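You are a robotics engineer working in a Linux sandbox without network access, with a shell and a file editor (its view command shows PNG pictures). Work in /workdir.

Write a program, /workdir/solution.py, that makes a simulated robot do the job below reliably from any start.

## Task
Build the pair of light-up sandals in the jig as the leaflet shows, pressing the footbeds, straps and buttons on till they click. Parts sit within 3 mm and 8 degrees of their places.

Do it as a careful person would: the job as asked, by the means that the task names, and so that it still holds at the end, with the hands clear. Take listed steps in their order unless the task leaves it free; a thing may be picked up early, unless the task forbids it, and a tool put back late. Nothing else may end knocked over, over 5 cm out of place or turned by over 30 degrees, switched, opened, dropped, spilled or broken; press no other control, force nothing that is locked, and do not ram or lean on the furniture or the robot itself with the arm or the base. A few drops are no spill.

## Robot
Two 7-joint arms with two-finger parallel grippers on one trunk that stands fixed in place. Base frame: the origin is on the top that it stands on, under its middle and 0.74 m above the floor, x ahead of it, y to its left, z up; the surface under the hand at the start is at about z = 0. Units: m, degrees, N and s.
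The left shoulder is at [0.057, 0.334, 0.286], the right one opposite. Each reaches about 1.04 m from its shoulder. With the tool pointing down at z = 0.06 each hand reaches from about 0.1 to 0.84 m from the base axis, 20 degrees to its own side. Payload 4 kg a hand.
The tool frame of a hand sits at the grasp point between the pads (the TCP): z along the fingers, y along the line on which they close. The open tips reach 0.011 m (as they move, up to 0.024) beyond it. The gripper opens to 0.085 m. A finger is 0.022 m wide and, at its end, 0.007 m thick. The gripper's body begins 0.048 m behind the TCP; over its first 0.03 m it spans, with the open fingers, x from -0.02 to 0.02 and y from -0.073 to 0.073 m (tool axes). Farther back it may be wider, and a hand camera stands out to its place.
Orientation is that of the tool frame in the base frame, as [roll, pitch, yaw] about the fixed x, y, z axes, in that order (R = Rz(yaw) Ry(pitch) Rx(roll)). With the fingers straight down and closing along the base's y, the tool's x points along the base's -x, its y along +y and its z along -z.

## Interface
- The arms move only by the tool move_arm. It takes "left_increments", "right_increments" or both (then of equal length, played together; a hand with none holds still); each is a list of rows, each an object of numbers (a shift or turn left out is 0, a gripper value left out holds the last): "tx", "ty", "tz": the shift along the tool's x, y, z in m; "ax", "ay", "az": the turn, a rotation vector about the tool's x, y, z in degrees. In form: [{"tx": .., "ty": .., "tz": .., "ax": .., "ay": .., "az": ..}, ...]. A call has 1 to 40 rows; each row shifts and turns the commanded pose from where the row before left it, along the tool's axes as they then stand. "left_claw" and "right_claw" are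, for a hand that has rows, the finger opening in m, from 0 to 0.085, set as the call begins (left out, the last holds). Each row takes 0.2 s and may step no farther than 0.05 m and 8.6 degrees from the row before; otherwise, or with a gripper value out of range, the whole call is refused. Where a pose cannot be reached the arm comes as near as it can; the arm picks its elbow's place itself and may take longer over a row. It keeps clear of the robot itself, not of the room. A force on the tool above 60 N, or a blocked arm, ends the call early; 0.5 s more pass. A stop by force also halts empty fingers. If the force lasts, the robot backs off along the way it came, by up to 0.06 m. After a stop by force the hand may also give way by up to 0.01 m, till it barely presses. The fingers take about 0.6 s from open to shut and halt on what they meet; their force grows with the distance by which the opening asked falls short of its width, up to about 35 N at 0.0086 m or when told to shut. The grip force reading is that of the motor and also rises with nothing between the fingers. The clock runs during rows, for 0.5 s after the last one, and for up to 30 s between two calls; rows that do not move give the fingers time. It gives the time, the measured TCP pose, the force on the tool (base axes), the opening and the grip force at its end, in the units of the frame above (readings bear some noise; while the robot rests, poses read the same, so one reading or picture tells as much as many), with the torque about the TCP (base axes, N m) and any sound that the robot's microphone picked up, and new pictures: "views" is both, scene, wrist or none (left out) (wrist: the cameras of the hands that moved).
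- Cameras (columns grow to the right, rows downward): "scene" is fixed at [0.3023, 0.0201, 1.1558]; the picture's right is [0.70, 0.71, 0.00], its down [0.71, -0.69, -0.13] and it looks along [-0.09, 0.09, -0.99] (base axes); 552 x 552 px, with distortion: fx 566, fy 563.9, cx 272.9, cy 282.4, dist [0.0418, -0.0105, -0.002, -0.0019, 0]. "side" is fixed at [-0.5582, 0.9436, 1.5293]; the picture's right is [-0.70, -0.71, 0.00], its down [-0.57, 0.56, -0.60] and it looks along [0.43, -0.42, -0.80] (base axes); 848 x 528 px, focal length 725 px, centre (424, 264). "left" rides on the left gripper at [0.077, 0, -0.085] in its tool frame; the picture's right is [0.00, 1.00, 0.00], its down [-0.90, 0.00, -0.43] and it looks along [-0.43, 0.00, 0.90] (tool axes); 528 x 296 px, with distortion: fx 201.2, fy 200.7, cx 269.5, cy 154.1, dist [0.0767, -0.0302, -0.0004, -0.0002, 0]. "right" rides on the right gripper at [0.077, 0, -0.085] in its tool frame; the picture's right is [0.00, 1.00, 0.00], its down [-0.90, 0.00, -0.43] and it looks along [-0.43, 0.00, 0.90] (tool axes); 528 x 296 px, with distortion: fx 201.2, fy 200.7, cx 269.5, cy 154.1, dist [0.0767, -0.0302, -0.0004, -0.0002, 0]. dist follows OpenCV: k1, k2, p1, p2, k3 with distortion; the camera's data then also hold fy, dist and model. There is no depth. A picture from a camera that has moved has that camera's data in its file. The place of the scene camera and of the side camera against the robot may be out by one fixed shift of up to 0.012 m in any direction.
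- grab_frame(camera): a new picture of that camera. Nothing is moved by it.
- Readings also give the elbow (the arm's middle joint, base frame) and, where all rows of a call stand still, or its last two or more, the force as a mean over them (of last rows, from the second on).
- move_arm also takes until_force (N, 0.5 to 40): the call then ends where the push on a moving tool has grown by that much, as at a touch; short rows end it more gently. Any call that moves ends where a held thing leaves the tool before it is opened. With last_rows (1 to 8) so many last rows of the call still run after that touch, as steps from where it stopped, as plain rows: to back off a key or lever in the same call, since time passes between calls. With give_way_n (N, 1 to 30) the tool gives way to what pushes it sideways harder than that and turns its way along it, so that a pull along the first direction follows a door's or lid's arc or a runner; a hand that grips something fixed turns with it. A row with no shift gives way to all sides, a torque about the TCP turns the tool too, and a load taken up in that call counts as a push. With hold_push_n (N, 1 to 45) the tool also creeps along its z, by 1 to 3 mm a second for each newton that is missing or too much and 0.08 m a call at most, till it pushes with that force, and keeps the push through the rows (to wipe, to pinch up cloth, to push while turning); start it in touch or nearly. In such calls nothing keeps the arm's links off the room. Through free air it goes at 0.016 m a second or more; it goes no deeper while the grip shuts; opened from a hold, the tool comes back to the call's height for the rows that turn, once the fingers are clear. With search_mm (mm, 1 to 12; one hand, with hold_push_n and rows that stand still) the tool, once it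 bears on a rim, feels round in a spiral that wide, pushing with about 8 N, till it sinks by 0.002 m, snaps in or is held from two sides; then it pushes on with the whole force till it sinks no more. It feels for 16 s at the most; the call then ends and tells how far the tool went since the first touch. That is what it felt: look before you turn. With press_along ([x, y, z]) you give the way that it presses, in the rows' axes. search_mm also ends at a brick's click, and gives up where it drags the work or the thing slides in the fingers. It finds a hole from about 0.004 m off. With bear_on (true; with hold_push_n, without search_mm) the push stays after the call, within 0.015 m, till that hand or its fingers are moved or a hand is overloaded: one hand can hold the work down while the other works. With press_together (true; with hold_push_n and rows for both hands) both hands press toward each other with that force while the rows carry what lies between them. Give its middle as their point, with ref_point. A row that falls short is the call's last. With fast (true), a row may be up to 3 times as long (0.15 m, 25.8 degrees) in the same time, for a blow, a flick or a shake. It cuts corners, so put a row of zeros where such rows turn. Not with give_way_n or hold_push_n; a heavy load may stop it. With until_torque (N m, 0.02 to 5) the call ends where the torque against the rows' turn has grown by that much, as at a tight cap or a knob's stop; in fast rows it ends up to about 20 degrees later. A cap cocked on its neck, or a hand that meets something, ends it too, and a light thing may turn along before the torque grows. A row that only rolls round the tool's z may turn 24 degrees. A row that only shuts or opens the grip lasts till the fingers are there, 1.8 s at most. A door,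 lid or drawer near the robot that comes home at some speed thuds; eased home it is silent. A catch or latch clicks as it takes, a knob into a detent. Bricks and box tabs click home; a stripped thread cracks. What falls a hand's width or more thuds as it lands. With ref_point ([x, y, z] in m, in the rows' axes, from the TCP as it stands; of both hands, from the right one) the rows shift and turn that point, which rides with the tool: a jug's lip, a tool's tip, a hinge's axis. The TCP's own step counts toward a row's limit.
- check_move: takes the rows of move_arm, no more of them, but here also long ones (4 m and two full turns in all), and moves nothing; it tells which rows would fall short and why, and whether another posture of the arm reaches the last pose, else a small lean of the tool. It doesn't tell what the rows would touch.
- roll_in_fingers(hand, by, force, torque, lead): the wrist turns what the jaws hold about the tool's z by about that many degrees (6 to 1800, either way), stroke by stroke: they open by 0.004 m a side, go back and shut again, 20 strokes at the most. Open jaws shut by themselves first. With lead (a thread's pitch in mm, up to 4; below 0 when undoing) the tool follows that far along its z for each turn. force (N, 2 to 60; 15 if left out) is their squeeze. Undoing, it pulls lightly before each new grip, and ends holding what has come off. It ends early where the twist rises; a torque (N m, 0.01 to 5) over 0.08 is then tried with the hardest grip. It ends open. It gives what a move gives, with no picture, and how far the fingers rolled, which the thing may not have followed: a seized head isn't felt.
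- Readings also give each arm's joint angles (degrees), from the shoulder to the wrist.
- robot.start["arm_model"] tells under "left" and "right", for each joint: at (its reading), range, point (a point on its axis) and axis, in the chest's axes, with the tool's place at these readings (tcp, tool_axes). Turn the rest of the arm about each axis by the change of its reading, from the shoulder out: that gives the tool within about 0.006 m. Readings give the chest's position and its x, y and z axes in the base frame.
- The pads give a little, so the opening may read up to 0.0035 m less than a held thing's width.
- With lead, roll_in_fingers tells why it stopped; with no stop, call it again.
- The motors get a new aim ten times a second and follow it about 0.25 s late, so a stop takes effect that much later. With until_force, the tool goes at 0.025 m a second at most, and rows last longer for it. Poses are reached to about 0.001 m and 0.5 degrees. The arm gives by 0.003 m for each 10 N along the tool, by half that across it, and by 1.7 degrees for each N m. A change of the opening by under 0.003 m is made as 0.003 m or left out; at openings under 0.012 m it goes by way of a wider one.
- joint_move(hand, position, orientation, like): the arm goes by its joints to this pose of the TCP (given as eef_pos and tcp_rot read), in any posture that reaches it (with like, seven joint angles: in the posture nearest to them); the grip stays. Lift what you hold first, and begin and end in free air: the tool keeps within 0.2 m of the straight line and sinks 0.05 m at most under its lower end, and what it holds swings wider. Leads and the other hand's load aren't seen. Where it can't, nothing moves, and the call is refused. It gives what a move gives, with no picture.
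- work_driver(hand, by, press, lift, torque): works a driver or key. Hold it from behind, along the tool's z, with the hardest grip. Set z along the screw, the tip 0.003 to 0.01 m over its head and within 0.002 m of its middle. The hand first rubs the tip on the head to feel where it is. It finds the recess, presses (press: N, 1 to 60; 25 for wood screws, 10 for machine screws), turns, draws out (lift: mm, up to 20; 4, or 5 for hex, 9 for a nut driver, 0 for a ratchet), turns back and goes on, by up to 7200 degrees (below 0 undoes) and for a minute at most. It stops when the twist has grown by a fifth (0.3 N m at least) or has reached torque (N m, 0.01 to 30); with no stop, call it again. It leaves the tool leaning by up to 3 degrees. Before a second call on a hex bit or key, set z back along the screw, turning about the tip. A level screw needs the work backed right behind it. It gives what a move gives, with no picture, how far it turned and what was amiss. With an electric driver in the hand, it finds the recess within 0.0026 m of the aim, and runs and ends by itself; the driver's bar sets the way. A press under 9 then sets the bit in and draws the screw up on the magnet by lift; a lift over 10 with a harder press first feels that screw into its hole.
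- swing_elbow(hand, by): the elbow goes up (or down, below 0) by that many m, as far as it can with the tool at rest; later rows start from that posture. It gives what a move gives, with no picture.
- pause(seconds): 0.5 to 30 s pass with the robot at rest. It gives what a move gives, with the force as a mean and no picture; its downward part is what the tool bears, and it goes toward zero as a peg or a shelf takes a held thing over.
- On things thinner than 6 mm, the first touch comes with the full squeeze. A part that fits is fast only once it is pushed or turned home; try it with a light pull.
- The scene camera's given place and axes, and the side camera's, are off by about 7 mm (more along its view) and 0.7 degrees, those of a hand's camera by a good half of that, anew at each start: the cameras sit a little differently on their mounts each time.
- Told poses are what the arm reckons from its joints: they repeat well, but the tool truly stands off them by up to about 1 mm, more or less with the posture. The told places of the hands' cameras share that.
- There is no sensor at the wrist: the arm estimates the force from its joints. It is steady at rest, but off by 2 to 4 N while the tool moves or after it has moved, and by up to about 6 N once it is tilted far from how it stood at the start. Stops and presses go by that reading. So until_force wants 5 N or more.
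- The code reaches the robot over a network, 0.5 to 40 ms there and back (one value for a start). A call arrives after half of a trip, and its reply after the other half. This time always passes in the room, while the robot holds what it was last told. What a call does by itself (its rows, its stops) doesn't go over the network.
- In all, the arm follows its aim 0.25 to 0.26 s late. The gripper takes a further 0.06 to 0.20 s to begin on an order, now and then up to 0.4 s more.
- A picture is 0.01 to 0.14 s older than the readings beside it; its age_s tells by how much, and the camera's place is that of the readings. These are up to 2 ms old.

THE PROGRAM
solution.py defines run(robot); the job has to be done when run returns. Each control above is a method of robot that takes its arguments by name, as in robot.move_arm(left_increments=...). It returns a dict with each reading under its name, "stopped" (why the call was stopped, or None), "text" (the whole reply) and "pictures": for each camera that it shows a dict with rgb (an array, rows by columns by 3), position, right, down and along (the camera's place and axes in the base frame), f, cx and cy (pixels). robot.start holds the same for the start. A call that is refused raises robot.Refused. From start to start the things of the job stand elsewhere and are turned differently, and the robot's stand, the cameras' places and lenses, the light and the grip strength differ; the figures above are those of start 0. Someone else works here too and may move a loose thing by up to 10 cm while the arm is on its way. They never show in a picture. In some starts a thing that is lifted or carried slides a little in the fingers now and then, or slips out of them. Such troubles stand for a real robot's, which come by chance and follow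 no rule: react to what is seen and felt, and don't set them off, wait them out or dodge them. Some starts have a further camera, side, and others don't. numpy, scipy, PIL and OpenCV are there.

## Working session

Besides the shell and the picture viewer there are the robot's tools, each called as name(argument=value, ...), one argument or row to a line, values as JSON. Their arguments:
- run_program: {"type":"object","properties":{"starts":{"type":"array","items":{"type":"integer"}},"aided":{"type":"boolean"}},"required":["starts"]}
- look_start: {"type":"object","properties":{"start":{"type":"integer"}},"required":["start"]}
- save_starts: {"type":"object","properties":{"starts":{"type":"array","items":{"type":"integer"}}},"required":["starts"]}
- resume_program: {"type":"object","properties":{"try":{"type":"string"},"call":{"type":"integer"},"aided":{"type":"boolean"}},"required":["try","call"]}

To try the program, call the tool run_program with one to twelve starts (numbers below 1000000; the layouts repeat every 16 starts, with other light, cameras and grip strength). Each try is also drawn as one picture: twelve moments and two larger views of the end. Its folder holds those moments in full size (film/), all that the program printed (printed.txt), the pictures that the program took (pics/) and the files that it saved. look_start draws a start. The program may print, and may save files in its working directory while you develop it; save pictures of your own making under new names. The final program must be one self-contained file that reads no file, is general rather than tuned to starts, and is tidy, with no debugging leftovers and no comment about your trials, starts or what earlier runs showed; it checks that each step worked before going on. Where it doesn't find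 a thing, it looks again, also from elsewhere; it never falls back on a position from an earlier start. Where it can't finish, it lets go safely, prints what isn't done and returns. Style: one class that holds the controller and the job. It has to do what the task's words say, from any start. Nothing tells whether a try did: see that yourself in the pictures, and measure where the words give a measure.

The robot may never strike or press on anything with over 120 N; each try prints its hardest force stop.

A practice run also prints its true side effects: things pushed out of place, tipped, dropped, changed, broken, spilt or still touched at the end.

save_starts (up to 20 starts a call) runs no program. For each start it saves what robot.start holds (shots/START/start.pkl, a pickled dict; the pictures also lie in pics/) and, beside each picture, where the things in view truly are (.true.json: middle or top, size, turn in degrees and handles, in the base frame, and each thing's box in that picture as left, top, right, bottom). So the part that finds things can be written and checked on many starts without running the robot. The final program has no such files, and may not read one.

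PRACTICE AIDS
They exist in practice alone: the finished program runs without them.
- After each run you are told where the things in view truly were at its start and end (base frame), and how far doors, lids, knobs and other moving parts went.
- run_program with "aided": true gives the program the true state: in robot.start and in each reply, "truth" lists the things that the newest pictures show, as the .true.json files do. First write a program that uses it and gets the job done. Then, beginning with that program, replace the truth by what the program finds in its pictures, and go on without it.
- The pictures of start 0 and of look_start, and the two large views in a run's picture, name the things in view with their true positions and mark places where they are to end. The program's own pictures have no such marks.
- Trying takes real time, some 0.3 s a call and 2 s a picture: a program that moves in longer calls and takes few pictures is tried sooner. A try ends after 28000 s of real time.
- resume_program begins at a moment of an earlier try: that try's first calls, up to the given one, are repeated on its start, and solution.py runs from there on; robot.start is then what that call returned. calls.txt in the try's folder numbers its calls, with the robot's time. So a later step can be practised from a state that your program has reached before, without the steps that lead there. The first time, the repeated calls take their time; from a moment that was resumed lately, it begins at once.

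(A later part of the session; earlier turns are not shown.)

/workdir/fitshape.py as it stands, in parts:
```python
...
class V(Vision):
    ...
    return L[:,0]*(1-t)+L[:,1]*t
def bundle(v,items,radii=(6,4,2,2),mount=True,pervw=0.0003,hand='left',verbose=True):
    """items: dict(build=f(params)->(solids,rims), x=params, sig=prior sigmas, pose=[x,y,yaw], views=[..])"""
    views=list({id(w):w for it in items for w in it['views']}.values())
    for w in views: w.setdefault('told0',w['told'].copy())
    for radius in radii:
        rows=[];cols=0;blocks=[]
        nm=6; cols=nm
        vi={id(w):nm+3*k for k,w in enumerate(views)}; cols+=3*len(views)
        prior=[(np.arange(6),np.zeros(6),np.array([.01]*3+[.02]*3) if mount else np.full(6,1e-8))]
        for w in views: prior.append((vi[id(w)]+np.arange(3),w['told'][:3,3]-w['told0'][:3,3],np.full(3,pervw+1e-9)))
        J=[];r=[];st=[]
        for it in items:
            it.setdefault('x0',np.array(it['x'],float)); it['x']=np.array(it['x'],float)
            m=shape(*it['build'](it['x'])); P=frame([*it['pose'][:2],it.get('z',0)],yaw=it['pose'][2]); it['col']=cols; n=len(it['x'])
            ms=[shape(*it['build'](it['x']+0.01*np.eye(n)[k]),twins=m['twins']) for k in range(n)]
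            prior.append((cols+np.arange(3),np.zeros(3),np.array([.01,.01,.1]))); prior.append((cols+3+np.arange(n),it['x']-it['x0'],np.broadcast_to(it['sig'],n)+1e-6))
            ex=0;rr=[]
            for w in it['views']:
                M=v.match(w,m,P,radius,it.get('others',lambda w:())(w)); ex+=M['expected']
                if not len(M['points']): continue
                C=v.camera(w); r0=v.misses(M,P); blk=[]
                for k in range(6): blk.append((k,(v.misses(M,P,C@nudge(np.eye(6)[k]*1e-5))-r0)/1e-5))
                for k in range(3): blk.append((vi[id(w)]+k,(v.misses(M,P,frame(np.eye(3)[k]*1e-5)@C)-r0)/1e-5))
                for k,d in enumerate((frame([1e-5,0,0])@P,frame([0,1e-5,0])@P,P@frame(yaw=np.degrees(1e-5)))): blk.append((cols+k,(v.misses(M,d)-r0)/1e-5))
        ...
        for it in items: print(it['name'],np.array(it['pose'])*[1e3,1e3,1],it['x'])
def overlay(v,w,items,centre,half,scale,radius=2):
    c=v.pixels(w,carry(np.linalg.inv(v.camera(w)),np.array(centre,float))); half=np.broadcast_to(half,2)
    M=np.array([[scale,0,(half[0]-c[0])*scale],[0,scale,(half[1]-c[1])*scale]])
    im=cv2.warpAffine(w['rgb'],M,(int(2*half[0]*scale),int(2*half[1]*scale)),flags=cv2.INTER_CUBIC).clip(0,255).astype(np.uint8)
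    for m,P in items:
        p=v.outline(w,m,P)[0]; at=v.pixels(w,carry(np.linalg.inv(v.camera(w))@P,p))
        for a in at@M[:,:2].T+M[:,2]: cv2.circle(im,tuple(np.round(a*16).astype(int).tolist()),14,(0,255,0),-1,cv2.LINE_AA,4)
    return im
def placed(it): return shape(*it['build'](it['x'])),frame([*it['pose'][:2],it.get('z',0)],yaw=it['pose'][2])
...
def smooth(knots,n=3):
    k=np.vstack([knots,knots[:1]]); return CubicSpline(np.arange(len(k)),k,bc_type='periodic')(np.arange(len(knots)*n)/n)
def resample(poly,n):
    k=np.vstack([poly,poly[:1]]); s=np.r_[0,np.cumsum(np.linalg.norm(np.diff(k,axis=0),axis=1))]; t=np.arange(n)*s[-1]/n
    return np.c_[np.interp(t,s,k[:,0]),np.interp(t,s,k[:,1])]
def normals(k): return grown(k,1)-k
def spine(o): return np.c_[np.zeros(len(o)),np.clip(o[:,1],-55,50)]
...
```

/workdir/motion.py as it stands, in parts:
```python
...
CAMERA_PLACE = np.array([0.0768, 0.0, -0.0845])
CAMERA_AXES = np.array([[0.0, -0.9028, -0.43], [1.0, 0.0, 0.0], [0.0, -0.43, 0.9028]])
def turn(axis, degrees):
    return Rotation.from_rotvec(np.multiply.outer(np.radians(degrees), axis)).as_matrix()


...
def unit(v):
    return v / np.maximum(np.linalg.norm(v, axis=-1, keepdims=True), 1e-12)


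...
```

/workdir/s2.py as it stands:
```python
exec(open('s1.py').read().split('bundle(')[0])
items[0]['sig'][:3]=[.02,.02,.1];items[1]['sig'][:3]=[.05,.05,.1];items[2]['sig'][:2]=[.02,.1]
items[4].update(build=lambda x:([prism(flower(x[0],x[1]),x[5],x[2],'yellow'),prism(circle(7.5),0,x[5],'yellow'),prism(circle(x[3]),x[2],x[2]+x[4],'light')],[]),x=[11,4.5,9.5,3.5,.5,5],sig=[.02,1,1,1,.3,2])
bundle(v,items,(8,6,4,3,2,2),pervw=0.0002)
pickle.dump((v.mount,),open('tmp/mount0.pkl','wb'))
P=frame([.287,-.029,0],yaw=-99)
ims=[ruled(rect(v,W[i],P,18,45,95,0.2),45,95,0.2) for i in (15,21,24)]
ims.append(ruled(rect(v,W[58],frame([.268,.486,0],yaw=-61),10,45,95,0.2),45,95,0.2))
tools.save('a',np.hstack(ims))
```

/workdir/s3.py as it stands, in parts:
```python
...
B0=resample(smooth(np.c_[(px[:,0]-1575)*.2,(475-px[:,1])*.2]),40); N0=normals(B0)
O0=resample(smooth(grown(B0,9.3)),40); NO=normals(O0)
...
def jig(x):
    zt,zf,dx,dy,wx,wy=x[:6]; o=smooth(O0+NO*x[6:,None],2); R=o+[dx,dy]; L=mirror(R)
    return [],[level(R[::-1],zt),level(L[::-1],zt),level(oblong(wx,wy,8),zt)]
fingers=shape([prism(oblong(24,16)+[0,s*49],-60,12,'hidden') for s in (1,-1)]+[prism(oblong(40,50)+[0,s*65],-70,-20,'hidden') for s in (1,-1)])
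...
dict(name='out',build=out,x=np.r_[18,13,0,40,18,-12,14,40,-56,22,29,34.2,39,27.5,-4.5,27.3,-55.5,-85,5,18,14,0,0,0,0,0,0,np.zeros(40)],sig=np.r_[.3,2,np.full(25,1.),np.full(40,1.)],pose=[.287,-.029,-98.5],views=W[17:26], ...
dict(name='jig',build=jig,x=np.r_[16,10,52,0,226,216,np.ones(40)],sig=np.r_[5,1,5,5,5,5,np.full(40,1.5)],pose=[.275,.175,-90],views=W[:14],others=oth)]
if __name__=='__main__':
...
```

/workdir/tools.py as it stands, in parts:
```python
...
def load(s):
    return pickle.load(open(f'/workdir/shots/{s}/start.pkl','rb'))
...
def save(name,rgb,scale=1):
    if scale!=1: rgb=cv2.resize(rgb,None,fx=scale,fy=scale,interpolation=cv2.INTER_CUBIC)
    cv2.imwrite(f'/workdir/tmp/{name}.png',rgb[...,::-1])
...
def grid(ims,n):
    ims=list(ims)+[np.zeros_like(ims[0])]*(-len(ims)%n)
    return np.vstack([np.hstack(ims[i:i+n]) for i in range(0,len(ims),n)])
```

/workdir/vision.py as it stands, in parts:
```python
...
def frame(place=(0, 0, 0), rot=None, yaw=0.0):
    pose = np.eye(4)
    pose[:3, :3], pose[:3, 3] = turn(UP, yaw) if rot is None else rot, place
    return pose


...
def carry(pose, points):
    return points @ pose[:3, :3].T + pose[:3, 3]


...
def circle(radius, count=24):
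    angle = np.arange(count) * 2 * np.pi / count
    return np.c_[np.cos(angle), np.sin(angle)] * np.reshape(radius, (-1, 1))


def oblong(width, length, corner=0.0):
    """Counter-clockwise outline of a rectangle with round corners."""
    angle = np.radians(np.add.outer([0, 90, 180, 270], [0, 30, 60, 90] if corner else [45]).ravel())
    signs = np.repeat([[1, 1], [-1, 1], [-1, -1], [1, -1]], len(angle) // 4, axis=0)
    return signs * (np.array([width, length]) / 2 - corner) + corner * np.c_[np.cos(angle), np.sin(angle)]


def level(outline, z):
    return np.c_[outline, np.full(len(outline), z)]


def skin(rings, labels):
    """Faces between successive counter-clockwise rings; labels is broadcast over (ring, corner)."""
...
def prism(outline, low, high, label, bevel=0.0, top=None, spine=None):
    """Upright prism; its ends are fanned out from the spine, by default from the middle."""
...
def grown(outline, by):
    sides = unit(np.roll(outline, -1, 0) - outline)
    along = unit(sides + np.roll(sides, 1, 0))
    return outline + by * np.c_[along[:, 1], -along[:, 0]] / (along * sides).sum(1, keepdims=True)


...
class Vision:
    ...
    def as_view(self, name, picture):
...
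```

View /workdir/tmp/a.png

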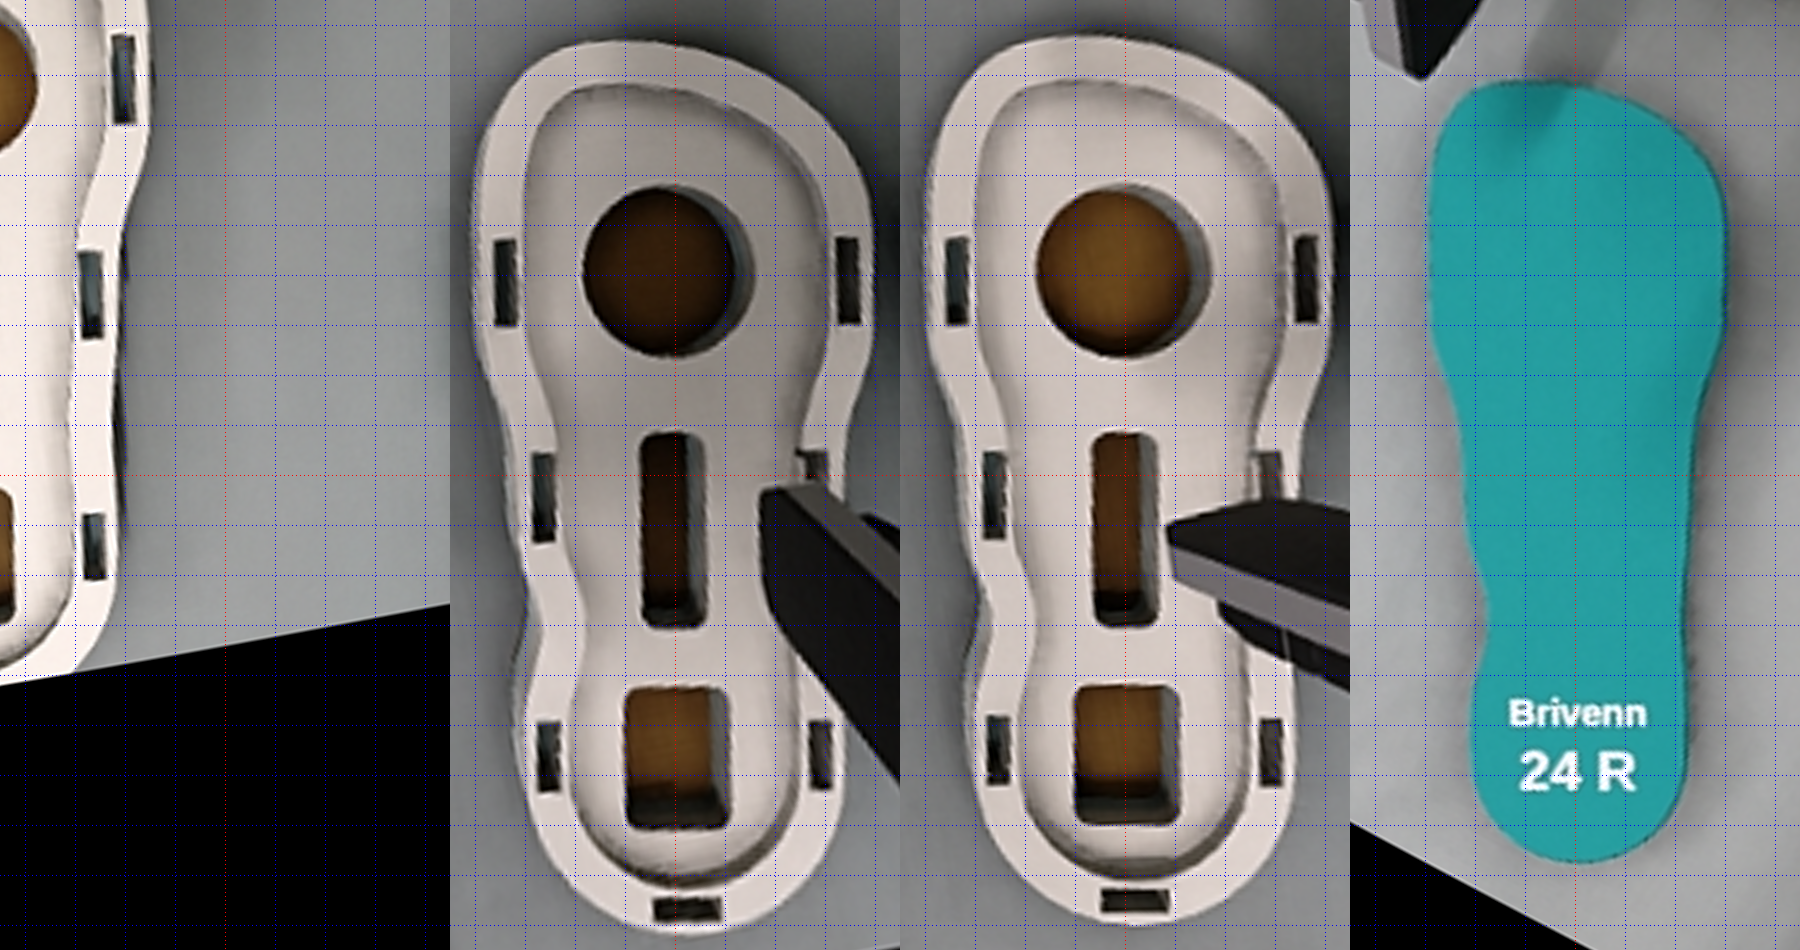

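```bash
cd /workdir; python3 - <<'E'
s1=open('s1.py').read().split('bundle(')[0]; s2=open('s2.py').read().split('\n')[1:3]
s=open('s3.py').read().split('\n',1)[1]
s=s.replace("return [],[level(R[::-1],zt),level(L[::-1],zt),level(oblong(wx,wy,8),zt)]","return [skin([level(grown(k,8),zt),level(k,zt),level(k,zf),level(spine(k)+[sg*dx,0],zf)],[['dark'],['dark'],['light']]) for k,sg in ((R,1),(L,-1))],[]").replace("np.r_[5,1,5,5,5,5,","np.r_[5,5,5,.001,5,5,")
open('s3.py','w').write(s1+'\n'.join(s2)+'\n'+s)
E
time python3 s3.py | tail -14
```

```text
light 692/914 med 0.12 | shank 610/617 med 0.19 | cushion 420/420 med 0.19 | round 85/85 med 0.13 | flower 633/654 med 0.14 | bed 1212/1285 med 0.12 | out 3665/3668 med 0.09 | jig 4606/4606 med 0.08
mount [-6.19 -0.03 -1.65] [ 0.19  0.51 -0.3 ] view shift rms [0.11 0.13 0.09]
light [ 244.74  707.82 -136.23] [20.   27.    8.54  3.14  0.7   6.3   0.12]
shank [ 336.26  632.33 -109.89] [11.98 38.    8.59  2.73  1.45]
cushion [ 97.62 -83.28  -0.45] [16.99  8.6   1.35]
round [447.96  98.98   0.27] [ 7.79 10.38  0.62]
flower [ 386.38  500.23 -124.23] [11.01  4.66  9.51  3.51  0.48  5.34]
bed [267.25 485.58 -61.36] [ 9.64  0.83  0.2  -0.21  0.18  0.28  0.05  0.74  0.5   0.25  0.53  0.38 -0.01 -0.14  0.68  0.19 -0.58 -0.11 -0.16 -0.18 -0.06  0.04 -0.02  0.26  0.16 -0.01 -0.02 -0.44 -0.28  0.62  0.32  0.09  0.34
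  0.83  0.59 -0.23 -0.1   0.43  0.32  0.21 -0.1   0.65]
out [286.15 -28.66 -98.87] [ 17.9   13.95   0.66  41.49  17.77 -11.08  13.29  39.42 -56.62  21.36  28.38  34.14  39.43  27.1   -3.04  26.68 -53.66 -83.19   4.62  17.58  13.57   0.68   0.7    0.62   0.59   0.6    0.65   0.64
   0.12   0.07   0.27  -0.01  -0.     0.5    0.17   0.55   0.43  -0.     0.47   1.11  -0.07  -0.01  -0.08  -0.58  -0.48  -0.47  -0.41  -0.54  -0.57  -0.62  -0.44  -0.03  -0.13  -0.31   0.38   1.2
   0.4    0.54   1.35   1.04  -0.09   0.95   0.7    0.86   0.45   0.64   1.34]
jig [274.87 170.19 -90.06] [ 15.    10.61  52.57   0.   226.   216.     0.55   0.13   0.27   0.75   0.8    0.91   1.46   1.07   1.4    1.34   0.81   1.18   1.93   0.75   0.8    0.83   0.4    0.49   0.54   0.58   0.45   0.34
   0.14   0.15   0.51   0.41   0.2    0.87   1.51   0.9    1.18   1.91   1.45   0.63   1.79   1.4    1.32   0.66   0.68   1.31]
real	0m11.791s
user	0m19.218s
sys	0m1.639s
```

```bash
cd /workdir; cat >> fitshape.py <<'E'
def swept(path,outward,wide,section,labels):
    rings=path[:,None]+section[None,:,:1]*outward[:,None]+section[None,:,1:]*wide
    return skin([np.tile(path[0],(len(section),1)),*rings,np.tile(path[-1],(len(section),1))],labels)
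def piped(width,thick,r):
    a=np.radians([-40,0,45,90,135,180,220]); end=np.c_[r*np.cos(a),width/2-r+r*np.sin(a)]; end[[0,-1],0]=thick/2,-thick/2
    return np.vstack([end,-end])
def arch(x,body,trim):
    a,h0,h1,top,e,width,thick,r,tw,br,bt,sr,st,sb=x
    t=np.radians(np.linspace(0,180,19)); c,s_=np.cos(t),np.sin(t)
    xz=np.vstack([[a,h0],np.c_[a*np.sign(c)*abs(c)**e,h1+(top-h1)*abs(s_)**e],[-a,h0]])
    d=unit(np.gradient(xz,axis=0)); d[[0,1]]=[0,1]; d[[-2,-1]]=[0,-1]
    path=np.c_[xz[:,0],np.zeros(len(xz)),xz[:,1]]; out=np.c_[d[:,1],np.zeros(len(d)),-d[:,0]]
    so=[swept(path,out,np.array([0,1.,0]),piped(width,thick,r),([trim]*6+[body])*2)]
    so+=[prism(oblong(3.2,tw)+[s*a,0],0,h0,body) for s in (1,-1)]
    so+=[prism(circle(br,16),top,bt,body),prism(circle(sr,16),bt,st,'light',sb)]
    return so,[]
def heel(x):
    a,y0,y1,y2,z0,z1,thick,r,tw=x
    t=np.radians(np.linspace(0,-180,17)); xy=np.vstack([[a,y0],np.c_[a*np.cos(t),y1+(y1-y2)*np.sin(t)],[-a,y0]])[::-1]
    d=unit(np.gradient(xy,axis=0)); d[[0,1]]=[0,-1]; d[[-2,-1]]=[0,1]
    path=level(xy,0); out=np.c_[d[:,1],-d[:,0],np.zeros(len(d))]
    ang=np.radians([-40,0,45,90,135,180,220]); end=np.c_[r*np.cos(ang),z1-r+r*np.sin(ang)]; end[[0,-1],0]=thick/2,-thick/2
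    sec=np.vstack([end,[[-thick/2,z0],[thick/2,z0]]])[::-1]
    so=[swept(level(xy,0),out,UP,sec,['orange','orange']+['blue']*6+['orange'])]
    so+=[prism(oblong(3.2,tw)+[s*a,y0-tw/2],0,z0,'orange') for s in (1,-1)]+[prism(oblong(tw,3.2)+[0,y2],0,z0,'orange')]
    return so,[]
E
cat > s4.py <<'E'
from fitshape import *
S=pickle.load(open('runs/005_start0/shots.pkl','rb')); v=V()
W=[v.as_view('left',s) for s in S]; by=lambda t:[w for w,s in zip(W,S) if s['tag']==t]
v.mount=pickle.load(open('tmp/mount1.pkl','rb'))[0]
sg=[.2,3,5,2,.15,1,.3,.5,1,1,2,1,1,.5]
items=[dict(name='toe',build=lambda x:arch(x,'orange','blue'),x=[34.14,8,16,41,1,23,3,1.6,16,7,43,3,50,.7],sig=sg,pose=[.116,.641,-154],views=by('toe')),
dict(name='instep',build=lambda x:arch(x,'blue','orange'),x=[27.1,8,20,52,1,23,3,1.6,16,7,54,3,60.5,.7],sig=sg,pose=[.418,.196,-137],views=by('instep')),
dict(name='heel',build=heel,x=[26.68,18.6,8,-17,26,46,3,1.6,12.2],sig=[.2,1,4,.01,4,1,.3,.5,1],pose=[.432,.434,-68],views=by('heel'))]
bundle(v,items,(8,6,5,4,3,3,2,2,2),mount=False,pervw=0.0002)
ims=[overlay(v,w,[placed(it)],[*it['pose'][:2],.027],66,3) for it in items for w in [it['views'][k] for k in (0,2,3,4)]]
tools.save('a',tools.grid(ims,4))
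E
time python3 s4.py
```

```text
toe 1855/2078 med 0.22 | instep 1983/2226 med 0.24 | heel 2192/2577 med 0.13
mount [-6.19 -0.03 -1.65] [ 0.19  0.51 -0.3 ] view shift rms [0.16 0.12 0.07]
toe [ 116.39  640.5  -153.73] [34.15 12.58 18.2  42.25  0.9  23.46  3.19  1.87 15.96  7.   44.24  2.98 48.86  0.99]
instep [ 417.52  196.3  -137.18] [27.07 12.32 16.6  53.02  0.86 23.81  3.24  2.02 15.65  7.   55.4   3.07 59.54  0.93]
heel [431.82 433.25 -68.17] [ 26.75  18.84   9.97 -17.    29.25  47.71   3.43   1.06  12.1 ]
real	0m6.570s
user	0m11.228s
sys	0m0.520s
```

View /workdir/tmp/a.png

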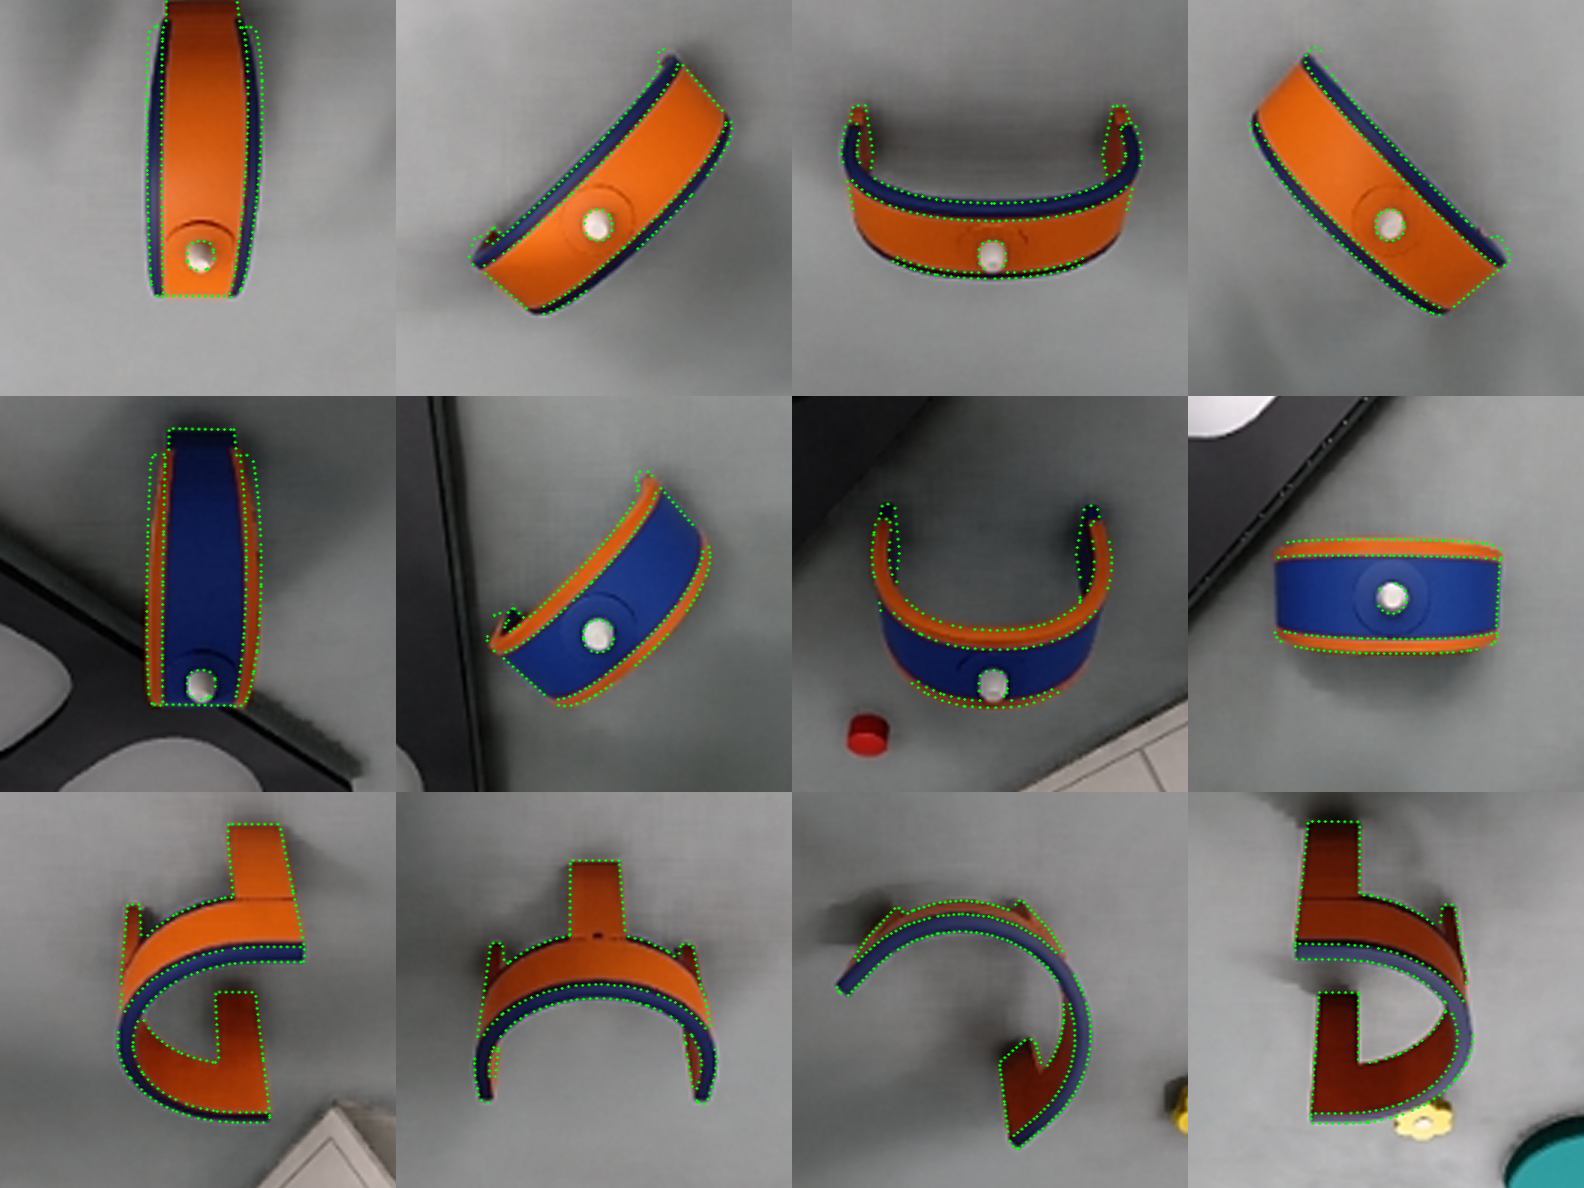

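```bash
cd /workdir; cat >> fitshape.py <<'E'
def band(path,outward,wide,widths,thick,r,body,trim):
    rings=[p+sec[:,:1]*o+sec[:,1:]*wide for p,o,sec in zip(path,outward,(piped(w,thick,r) for w in widths))]
    return skin([np.tile(path[0],(14,1)),*rings,np.tile(path[-1],(14,1))],([trim]*6+[body])*2)
def arch(x,body,trim):
    a,h0,h1,top,e,width,thick,r,tw,br,bt,sr,st,sb,w0,pw=x
    t=np.radians(np.linspace(0,180,19)); c,s_=np.cos(t),np.sin(t)
    xz=np.vstack([[a,h0],np.c_[a*np.sign(c)*abs(c)**e,h1+(top-h1)*abs(s_)**e],[-a,h0]])
    d=unit(np.gradient(xz,axis=0)); d[[0,1]]=[0,1]; d[[-2,-1]]=[0,-1]
    path=np.c_[xz[:,0],np.zeros(len(xz)),xz[:,1]]; out=np.c_[d[:,1],np.zeros(len(d)),-d[:,0]]
    so=[band(path,out,np.array([0,1.,0]),width+(w0-width)*((top-xz[:,1])/(top-h0))**pw,thick,r,body,trim)]
    so+=[prism(oblong(3.2,tw)+[s*a,0],0,h0,body) for s in (1,-1)]
    so+=[prism(circle(br,16),top,bt,body),prism(circle(sr,16),bt,st,'light',sb)]
    return so,[]
def heel(x):
    a,y0,y1,y2,z0,z1,thick,r,tw,e=x
    t=np.radians(np.linspace(0,-180,17)); xy=np.vstack([[a,y0],np.c_[a*np.sign(np.cos(t))*abs(np.cos(t))**e,y1-(y1-y2)*abs(np.sin(t))**e],[-a,y0]])[::-1]
    d=unit(np.gradient(xy,axis=0)); d[[0,1]]=[0,-1]; d[[-2,-1]]=[0,1]
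    out=np.c_[d[:,1],-d[:,0],np.zeros(len(d))]
    so=[band(level(xy,(z0+z1)/2),-out,UP,np.full(19,z1-z0),thick,r,'orange','blue')]
    so+=[prism(oblong(3.2,tw)+[s*a,y0-tw/2],0,z0+2,'orange') for s in (1,-1)]+[prism(oblong(tw,3.2)+[0,y2],0,z0+2,'orange')]
    return so,[]
E
python3 - <<'E'
s=open('/workdir/s4.py').read()
s=s.replace("1,1,.5]","1,1,.5,2,.5]").replace("[34.14,8,16,41,1,23,3,1.6,16,7,43,3,50,.7]","[34.14,11,17,42,.9,23.4,3.2,1.8,16,7.5,44.2,3,49,.9,19,1.5]").replace("[27.1,8,20,52,1,23,3,1.6,16,7,54,3,60.5,.7]","[27.1,11,18,53,.87,23.4,3.2,1.8,16,7.5,55.2,3,59.6,.9,19,1.5]")
s=s.replace("[26.68,18.6,8,-17,26,46,3,1.6,12.2],sig=[.2,1,4,.01,4,1,.3,.5,1]","[26.68,18.6,9,-17,28,47.5,3.2,1.7,12.2,1],sig=[.2,1,4,.01,4,1,.3,.5,1,.1]")
s=s.replace("(8,6,5,4,3,3,2,2,2)","(4,3,3,2,2,2,2)")
s+='''
tools.save('b',np.hstack([overlay(v,W[72],[],carry(frame(*S[72]['tool']),np.array([0,sg*.045,0.0])),45,7) for sg in (-1,1)]))
'''
open('/workdir/s4.py','w').write(s)
E
python3 s4.py; cat > s5.py <<'E'
exec(open('s3.py').read().split("if __name__")[0])
mount,R=pickle.load(open('tmp/mount1.pkl','rb'))
from scipy.spatial import cKDTree
B=smooth(B0+N0*R[0][1][2:,None],20);O=smooth(O0+NO*R[1][1][27:,None],20)-[0.65,0];J=smooth(O0+NO*R[2][1][6:,None],20)
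def sd(P,Q):
    i=cKDTree(Q).query(P)[1]; return ((P-Q[i])*normals(Q)[i]).sum(1)
for nm,P in (('bed',B),('jig',J)):
    f=lambda x: sd(P@turn(UP,x[2])[:2,:2].T+x[:2],O)-x[3]
    r=least_squares(f,[0.1,0.1,0.1,0.1],diff_step=1e-2); print(nm,r.x,r.fun.std(),r.fun[::20])
print(O.min(0),O.max(0),B.min(0),B.max(0),J.min(0),J.max(0))
E
python3 s5.py
```

```text
bed [-0.78 -0.64 -0.24 -9.45] 0.1007330921741777 [ 0.09  0.05  0.03  0.04 -0.08  0.15  0.    0.02 -0.03  0.    0.07 -0.07  0.16 -0.21 -0.18 -0.08  0.02 -0.04 -0.    0.01  0.02  0.22  0.11 -0.14  0.02 -0.06 -0.11 -0.09 -0.08  0.06  0.08 -0.13  0.02
 -0.2   0.21 -0.2   0.12 -0.    0.09  0.11]
jig [-0.79 -0.47  0.03  0.64] 0.13033230107496763 [-0.27 -0.25 -0.17 -0.06  0.12  0.15  0.19  0.15  0.14  0.14  0.1   0.07  0.1   0.03 -0.02 -0.03 -0.06 -0.14 -0.12 -0.14 -0.13 -0.16 -0.16 -0.11 -0.02  0.05  0.04  0.03 -0.04  0.14  0.14  0.12  0.04
  0.15  0.2   0.17  0.03 -0.07 -0.15 -0.18]
[-39.24 -87.89] [39.19 87.9 ] [-29.21 -77.89] [30.17 79.28] [-39.11 -87.8 ] [40.64 88.87]/workdir/fitshape.py:124: RuntimeWarning: invalid value encountered in power
  so=[band(path,out,np.array([0,1.,0]),width+(w0-width)*((top-xz[:,1])/(top-h0))**pw,thick,r,body,trim)]
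/workdir/vision.py:72: RuntimeWarning: invalid value encountered in cast
  keys = [tuple(corner) for corner in np.round(quads.reshape(-1, 3) * 1e6).astype(int)]
Traceback (most recent call last):
  File "/workdir/s4.py", line 9, in <module>
    bundle(v,items,(4,3,3,2,2,2,2),mount=False,pervw=0.0002)
    ~~~~~~^^^^^^^^^^^^^^^^^^^^^^^^^^^^^^^^^^^^^^^^^^^^^^^^^^
  File "/workdir/fitshape.py", line 37, in bundle
    rr=np.concatenate(rr); st.append(f"{it['name']} {len(rr)}/{ex} med {np.median(abs(rr)):.2f}")
ValueError: need at least one array to concatenate
```

View /workdir/tmp/b.png

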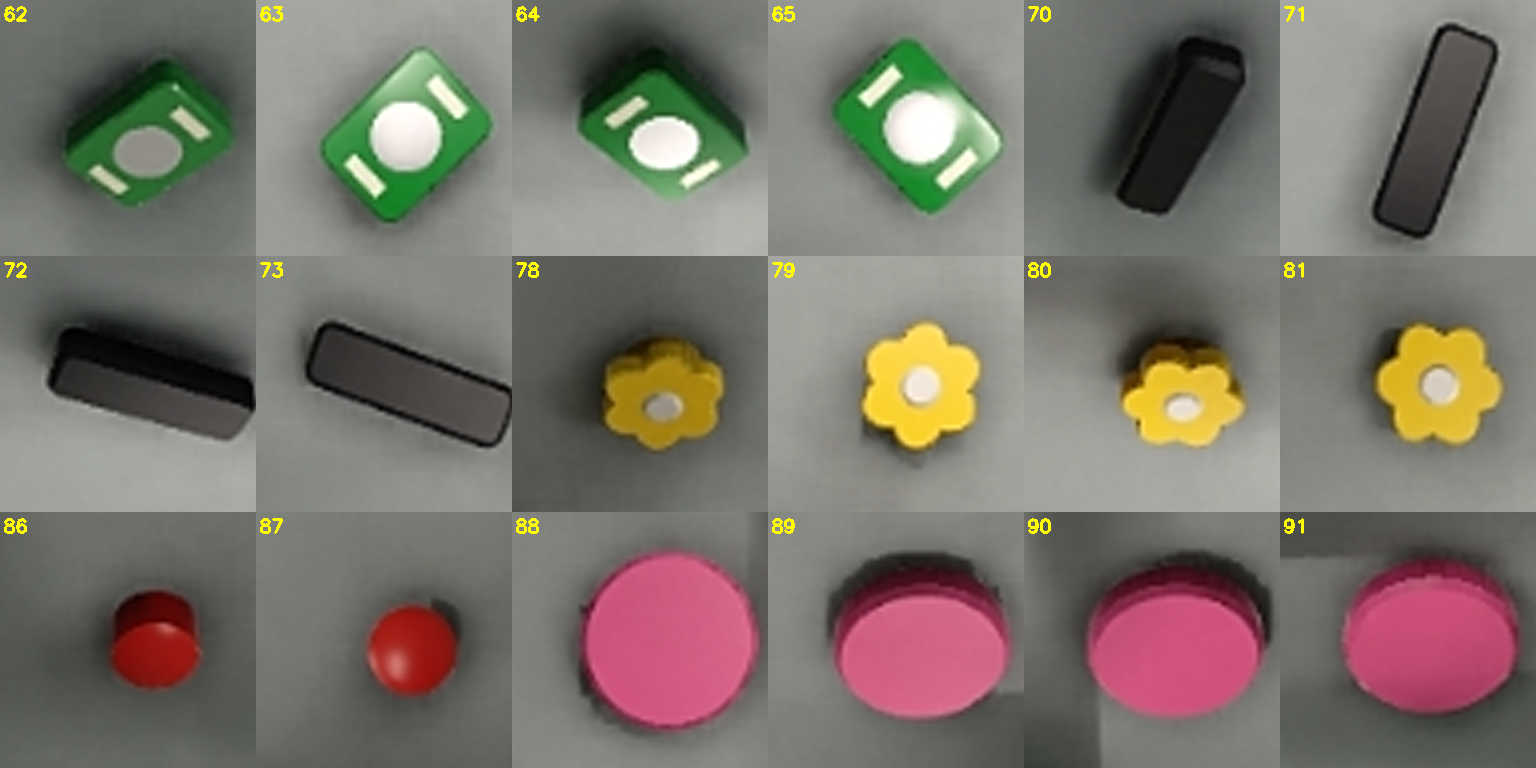

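```bash
cd /workdir; sed -i 's/((top-xz\[:,1\])\/(top-h0))\*\*pw/abs((top-xz[:,1])\/(top-h0))**pw/' fitshape.py; python3 s4.py; cat >> s5.py <<'E'
# mean outline from the three shapes, as spline knots
Bo=grown(resample(B@turn(UP,-0.24)[:2,:2].T+[-.78,-.64],400),9.45);Jo=grown(resample(J+[-.79,-.47],400),-.64)
Om=resample(O,400); Om=Om-normals(Om)*((sd(Om,Bo)+sd(Om,Jo))/3)[:,None]; Om=resample(Om,2000)
K=resample(Om,34)
f=lambda x: np.r_[sd(Om[::4],smooth(K+x.reshape(-1,2),40)),0.02*x]
x=least_squares(f,np.zeros(68),diff_step=None,x_scale=1,max_nfev=10).x; K=(K+x.reshape(-1,2)).round(1); e=sd(Om[::4],smooth(K,40)); print(e.std(),abs(e).max()); print([tuple(k) for k in K.tolist()])
E
python3 s5.py | tail -2
```

```text
toe 2334/2548 med 0.12 | instep 2132/2297 med 0.12 | heel 2164/2528 med 0.14
mount [-6.19 -0.03 -1.65] [ 0.19  0.51 -0.3 ] view shift rms [0.18 0.13 0.07]
toe [ 116.4   640.5  -153.74] [34.17 10.1  17.77 41.86  0.86 23.78  3.19  1.85 16.02  7.5  44.32  3.   48.56  1.02 19.33  1.01]
instep [ 417.5   196.29 -137.15] [27.16 10.34 16.51 52.78  0.84 24.11  3.25  2.01 15.64  7.5  55.49  3.09 59.45  0.95 19.09  1.03]
heel [431.84 433.25 -68.16] [ 26.75  18.82  10.12 -17.    27.51  47.73   3.44   1.07  12.09   0.99]
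0.025631546702374965 0.06469587100121742
[(3.0, -87.7), (15.2, -83.9), (25.2, -75.1), (30.5, -63.1), (31.3, -50.3), (31.0, -38.1), (30.6, -26.1), (31.8, -12.6), (32.3, 0.2), (33.9, 12.1), (38.3, 25.8), (38.9, 39.0), (39.0, 51.2), (35.9, 63.3), (28.2, 73.7), (18.0, 81.0), (6.3, 85.6), (-6.0, 87.6), (-18.5, 87.4), (-29.9, 81.8), (-36.7, 70.2), (-39.1, 56.7), (-39.2, 44.2), (-39.0, 30.7), (-36.9, 20.0), (-32.9, 7.3), (-32.4, -8.0), (-29.8, -20.1), (-27.7, -30.7), (-30.8, -41.9), (-31.4, -54.1), (-29.7, -66.9), (-21.7, -79.1), (-9.8, -86.3)]
```

View /workdir/tmp/b.png

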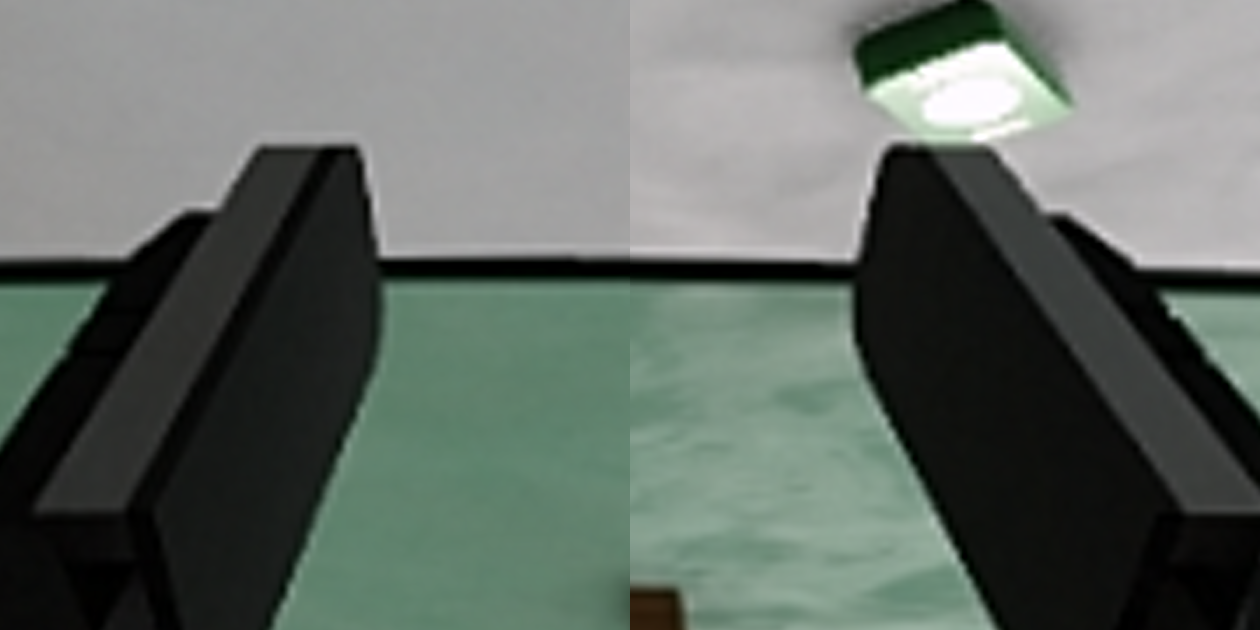

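```bash
cd /workdir
cat > s6.py <<'E'
from fitshape import *
S=pickle.load(open('runs/005_start0/shots.pkl','rb')); v=V()
W=[v.as_view('left',s) for s in S]
v.mount=pickle.load(open('tmp/mount1.pkl','rb'))[0]
TOOL=frame(CAMERA_PLACE,CAMERA_AXES)
def fing(x):
    w,tip,th,c,half,ox,oy=x; so=[]
    for s in (1,-1):
        q,l=prism(oblong(w,37,c)+[ox,tip-18.5],*sorted([-s*half-oy,-s*(half+th)-oy]),'dark'); so.append((q[...,[0,2,1]]*[1,-1,1],l))
        so.append(prism(oblong(26,40)+[0,s*(half+20)],-70,tip-33,'hidden'));so.append(prism(oblong(18,14)+[0,s*(half+12)],-40,tip-14,'hidden'))
    return so,[]
ws=[dict(W[i],told=TOOL.copy()) for i in (58,62,63,66,67,70,71,75,79,81,49,53)]
it=dict(name='f',build=fing,x=[22,11,7,2,42.6,0,0],sig=[1,1,1,1,1,1,1],pose=[0,0,0],views=ws)
import fitshape
src=open('fitshape.py').read().replace("np.array([.01,.01,.1])","np.array([1e-8]*3)");exec(src[src.index('def bundle'):src.index('def overlay')])
bundle(v,[it],(3,3,2,2),mount=False,pervw=0)
tools.save('b',np.hstack([overlay(v,ws[1],[placed(it)],[0,sg*.045,0.0],45,5) for sg in (-1,1)]))
E
python3 s6.py
```

```text
f 2250/2436 med 0.10
mount [-6.19 -0.03 -1.65] [ 0.19  0.51 -0.3 ] view shift rms [0. 0. 0.]
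f [ 0.  0. -0.] [21.87  9.78  7.74  4.68 42.96  0.01  0.06]
```

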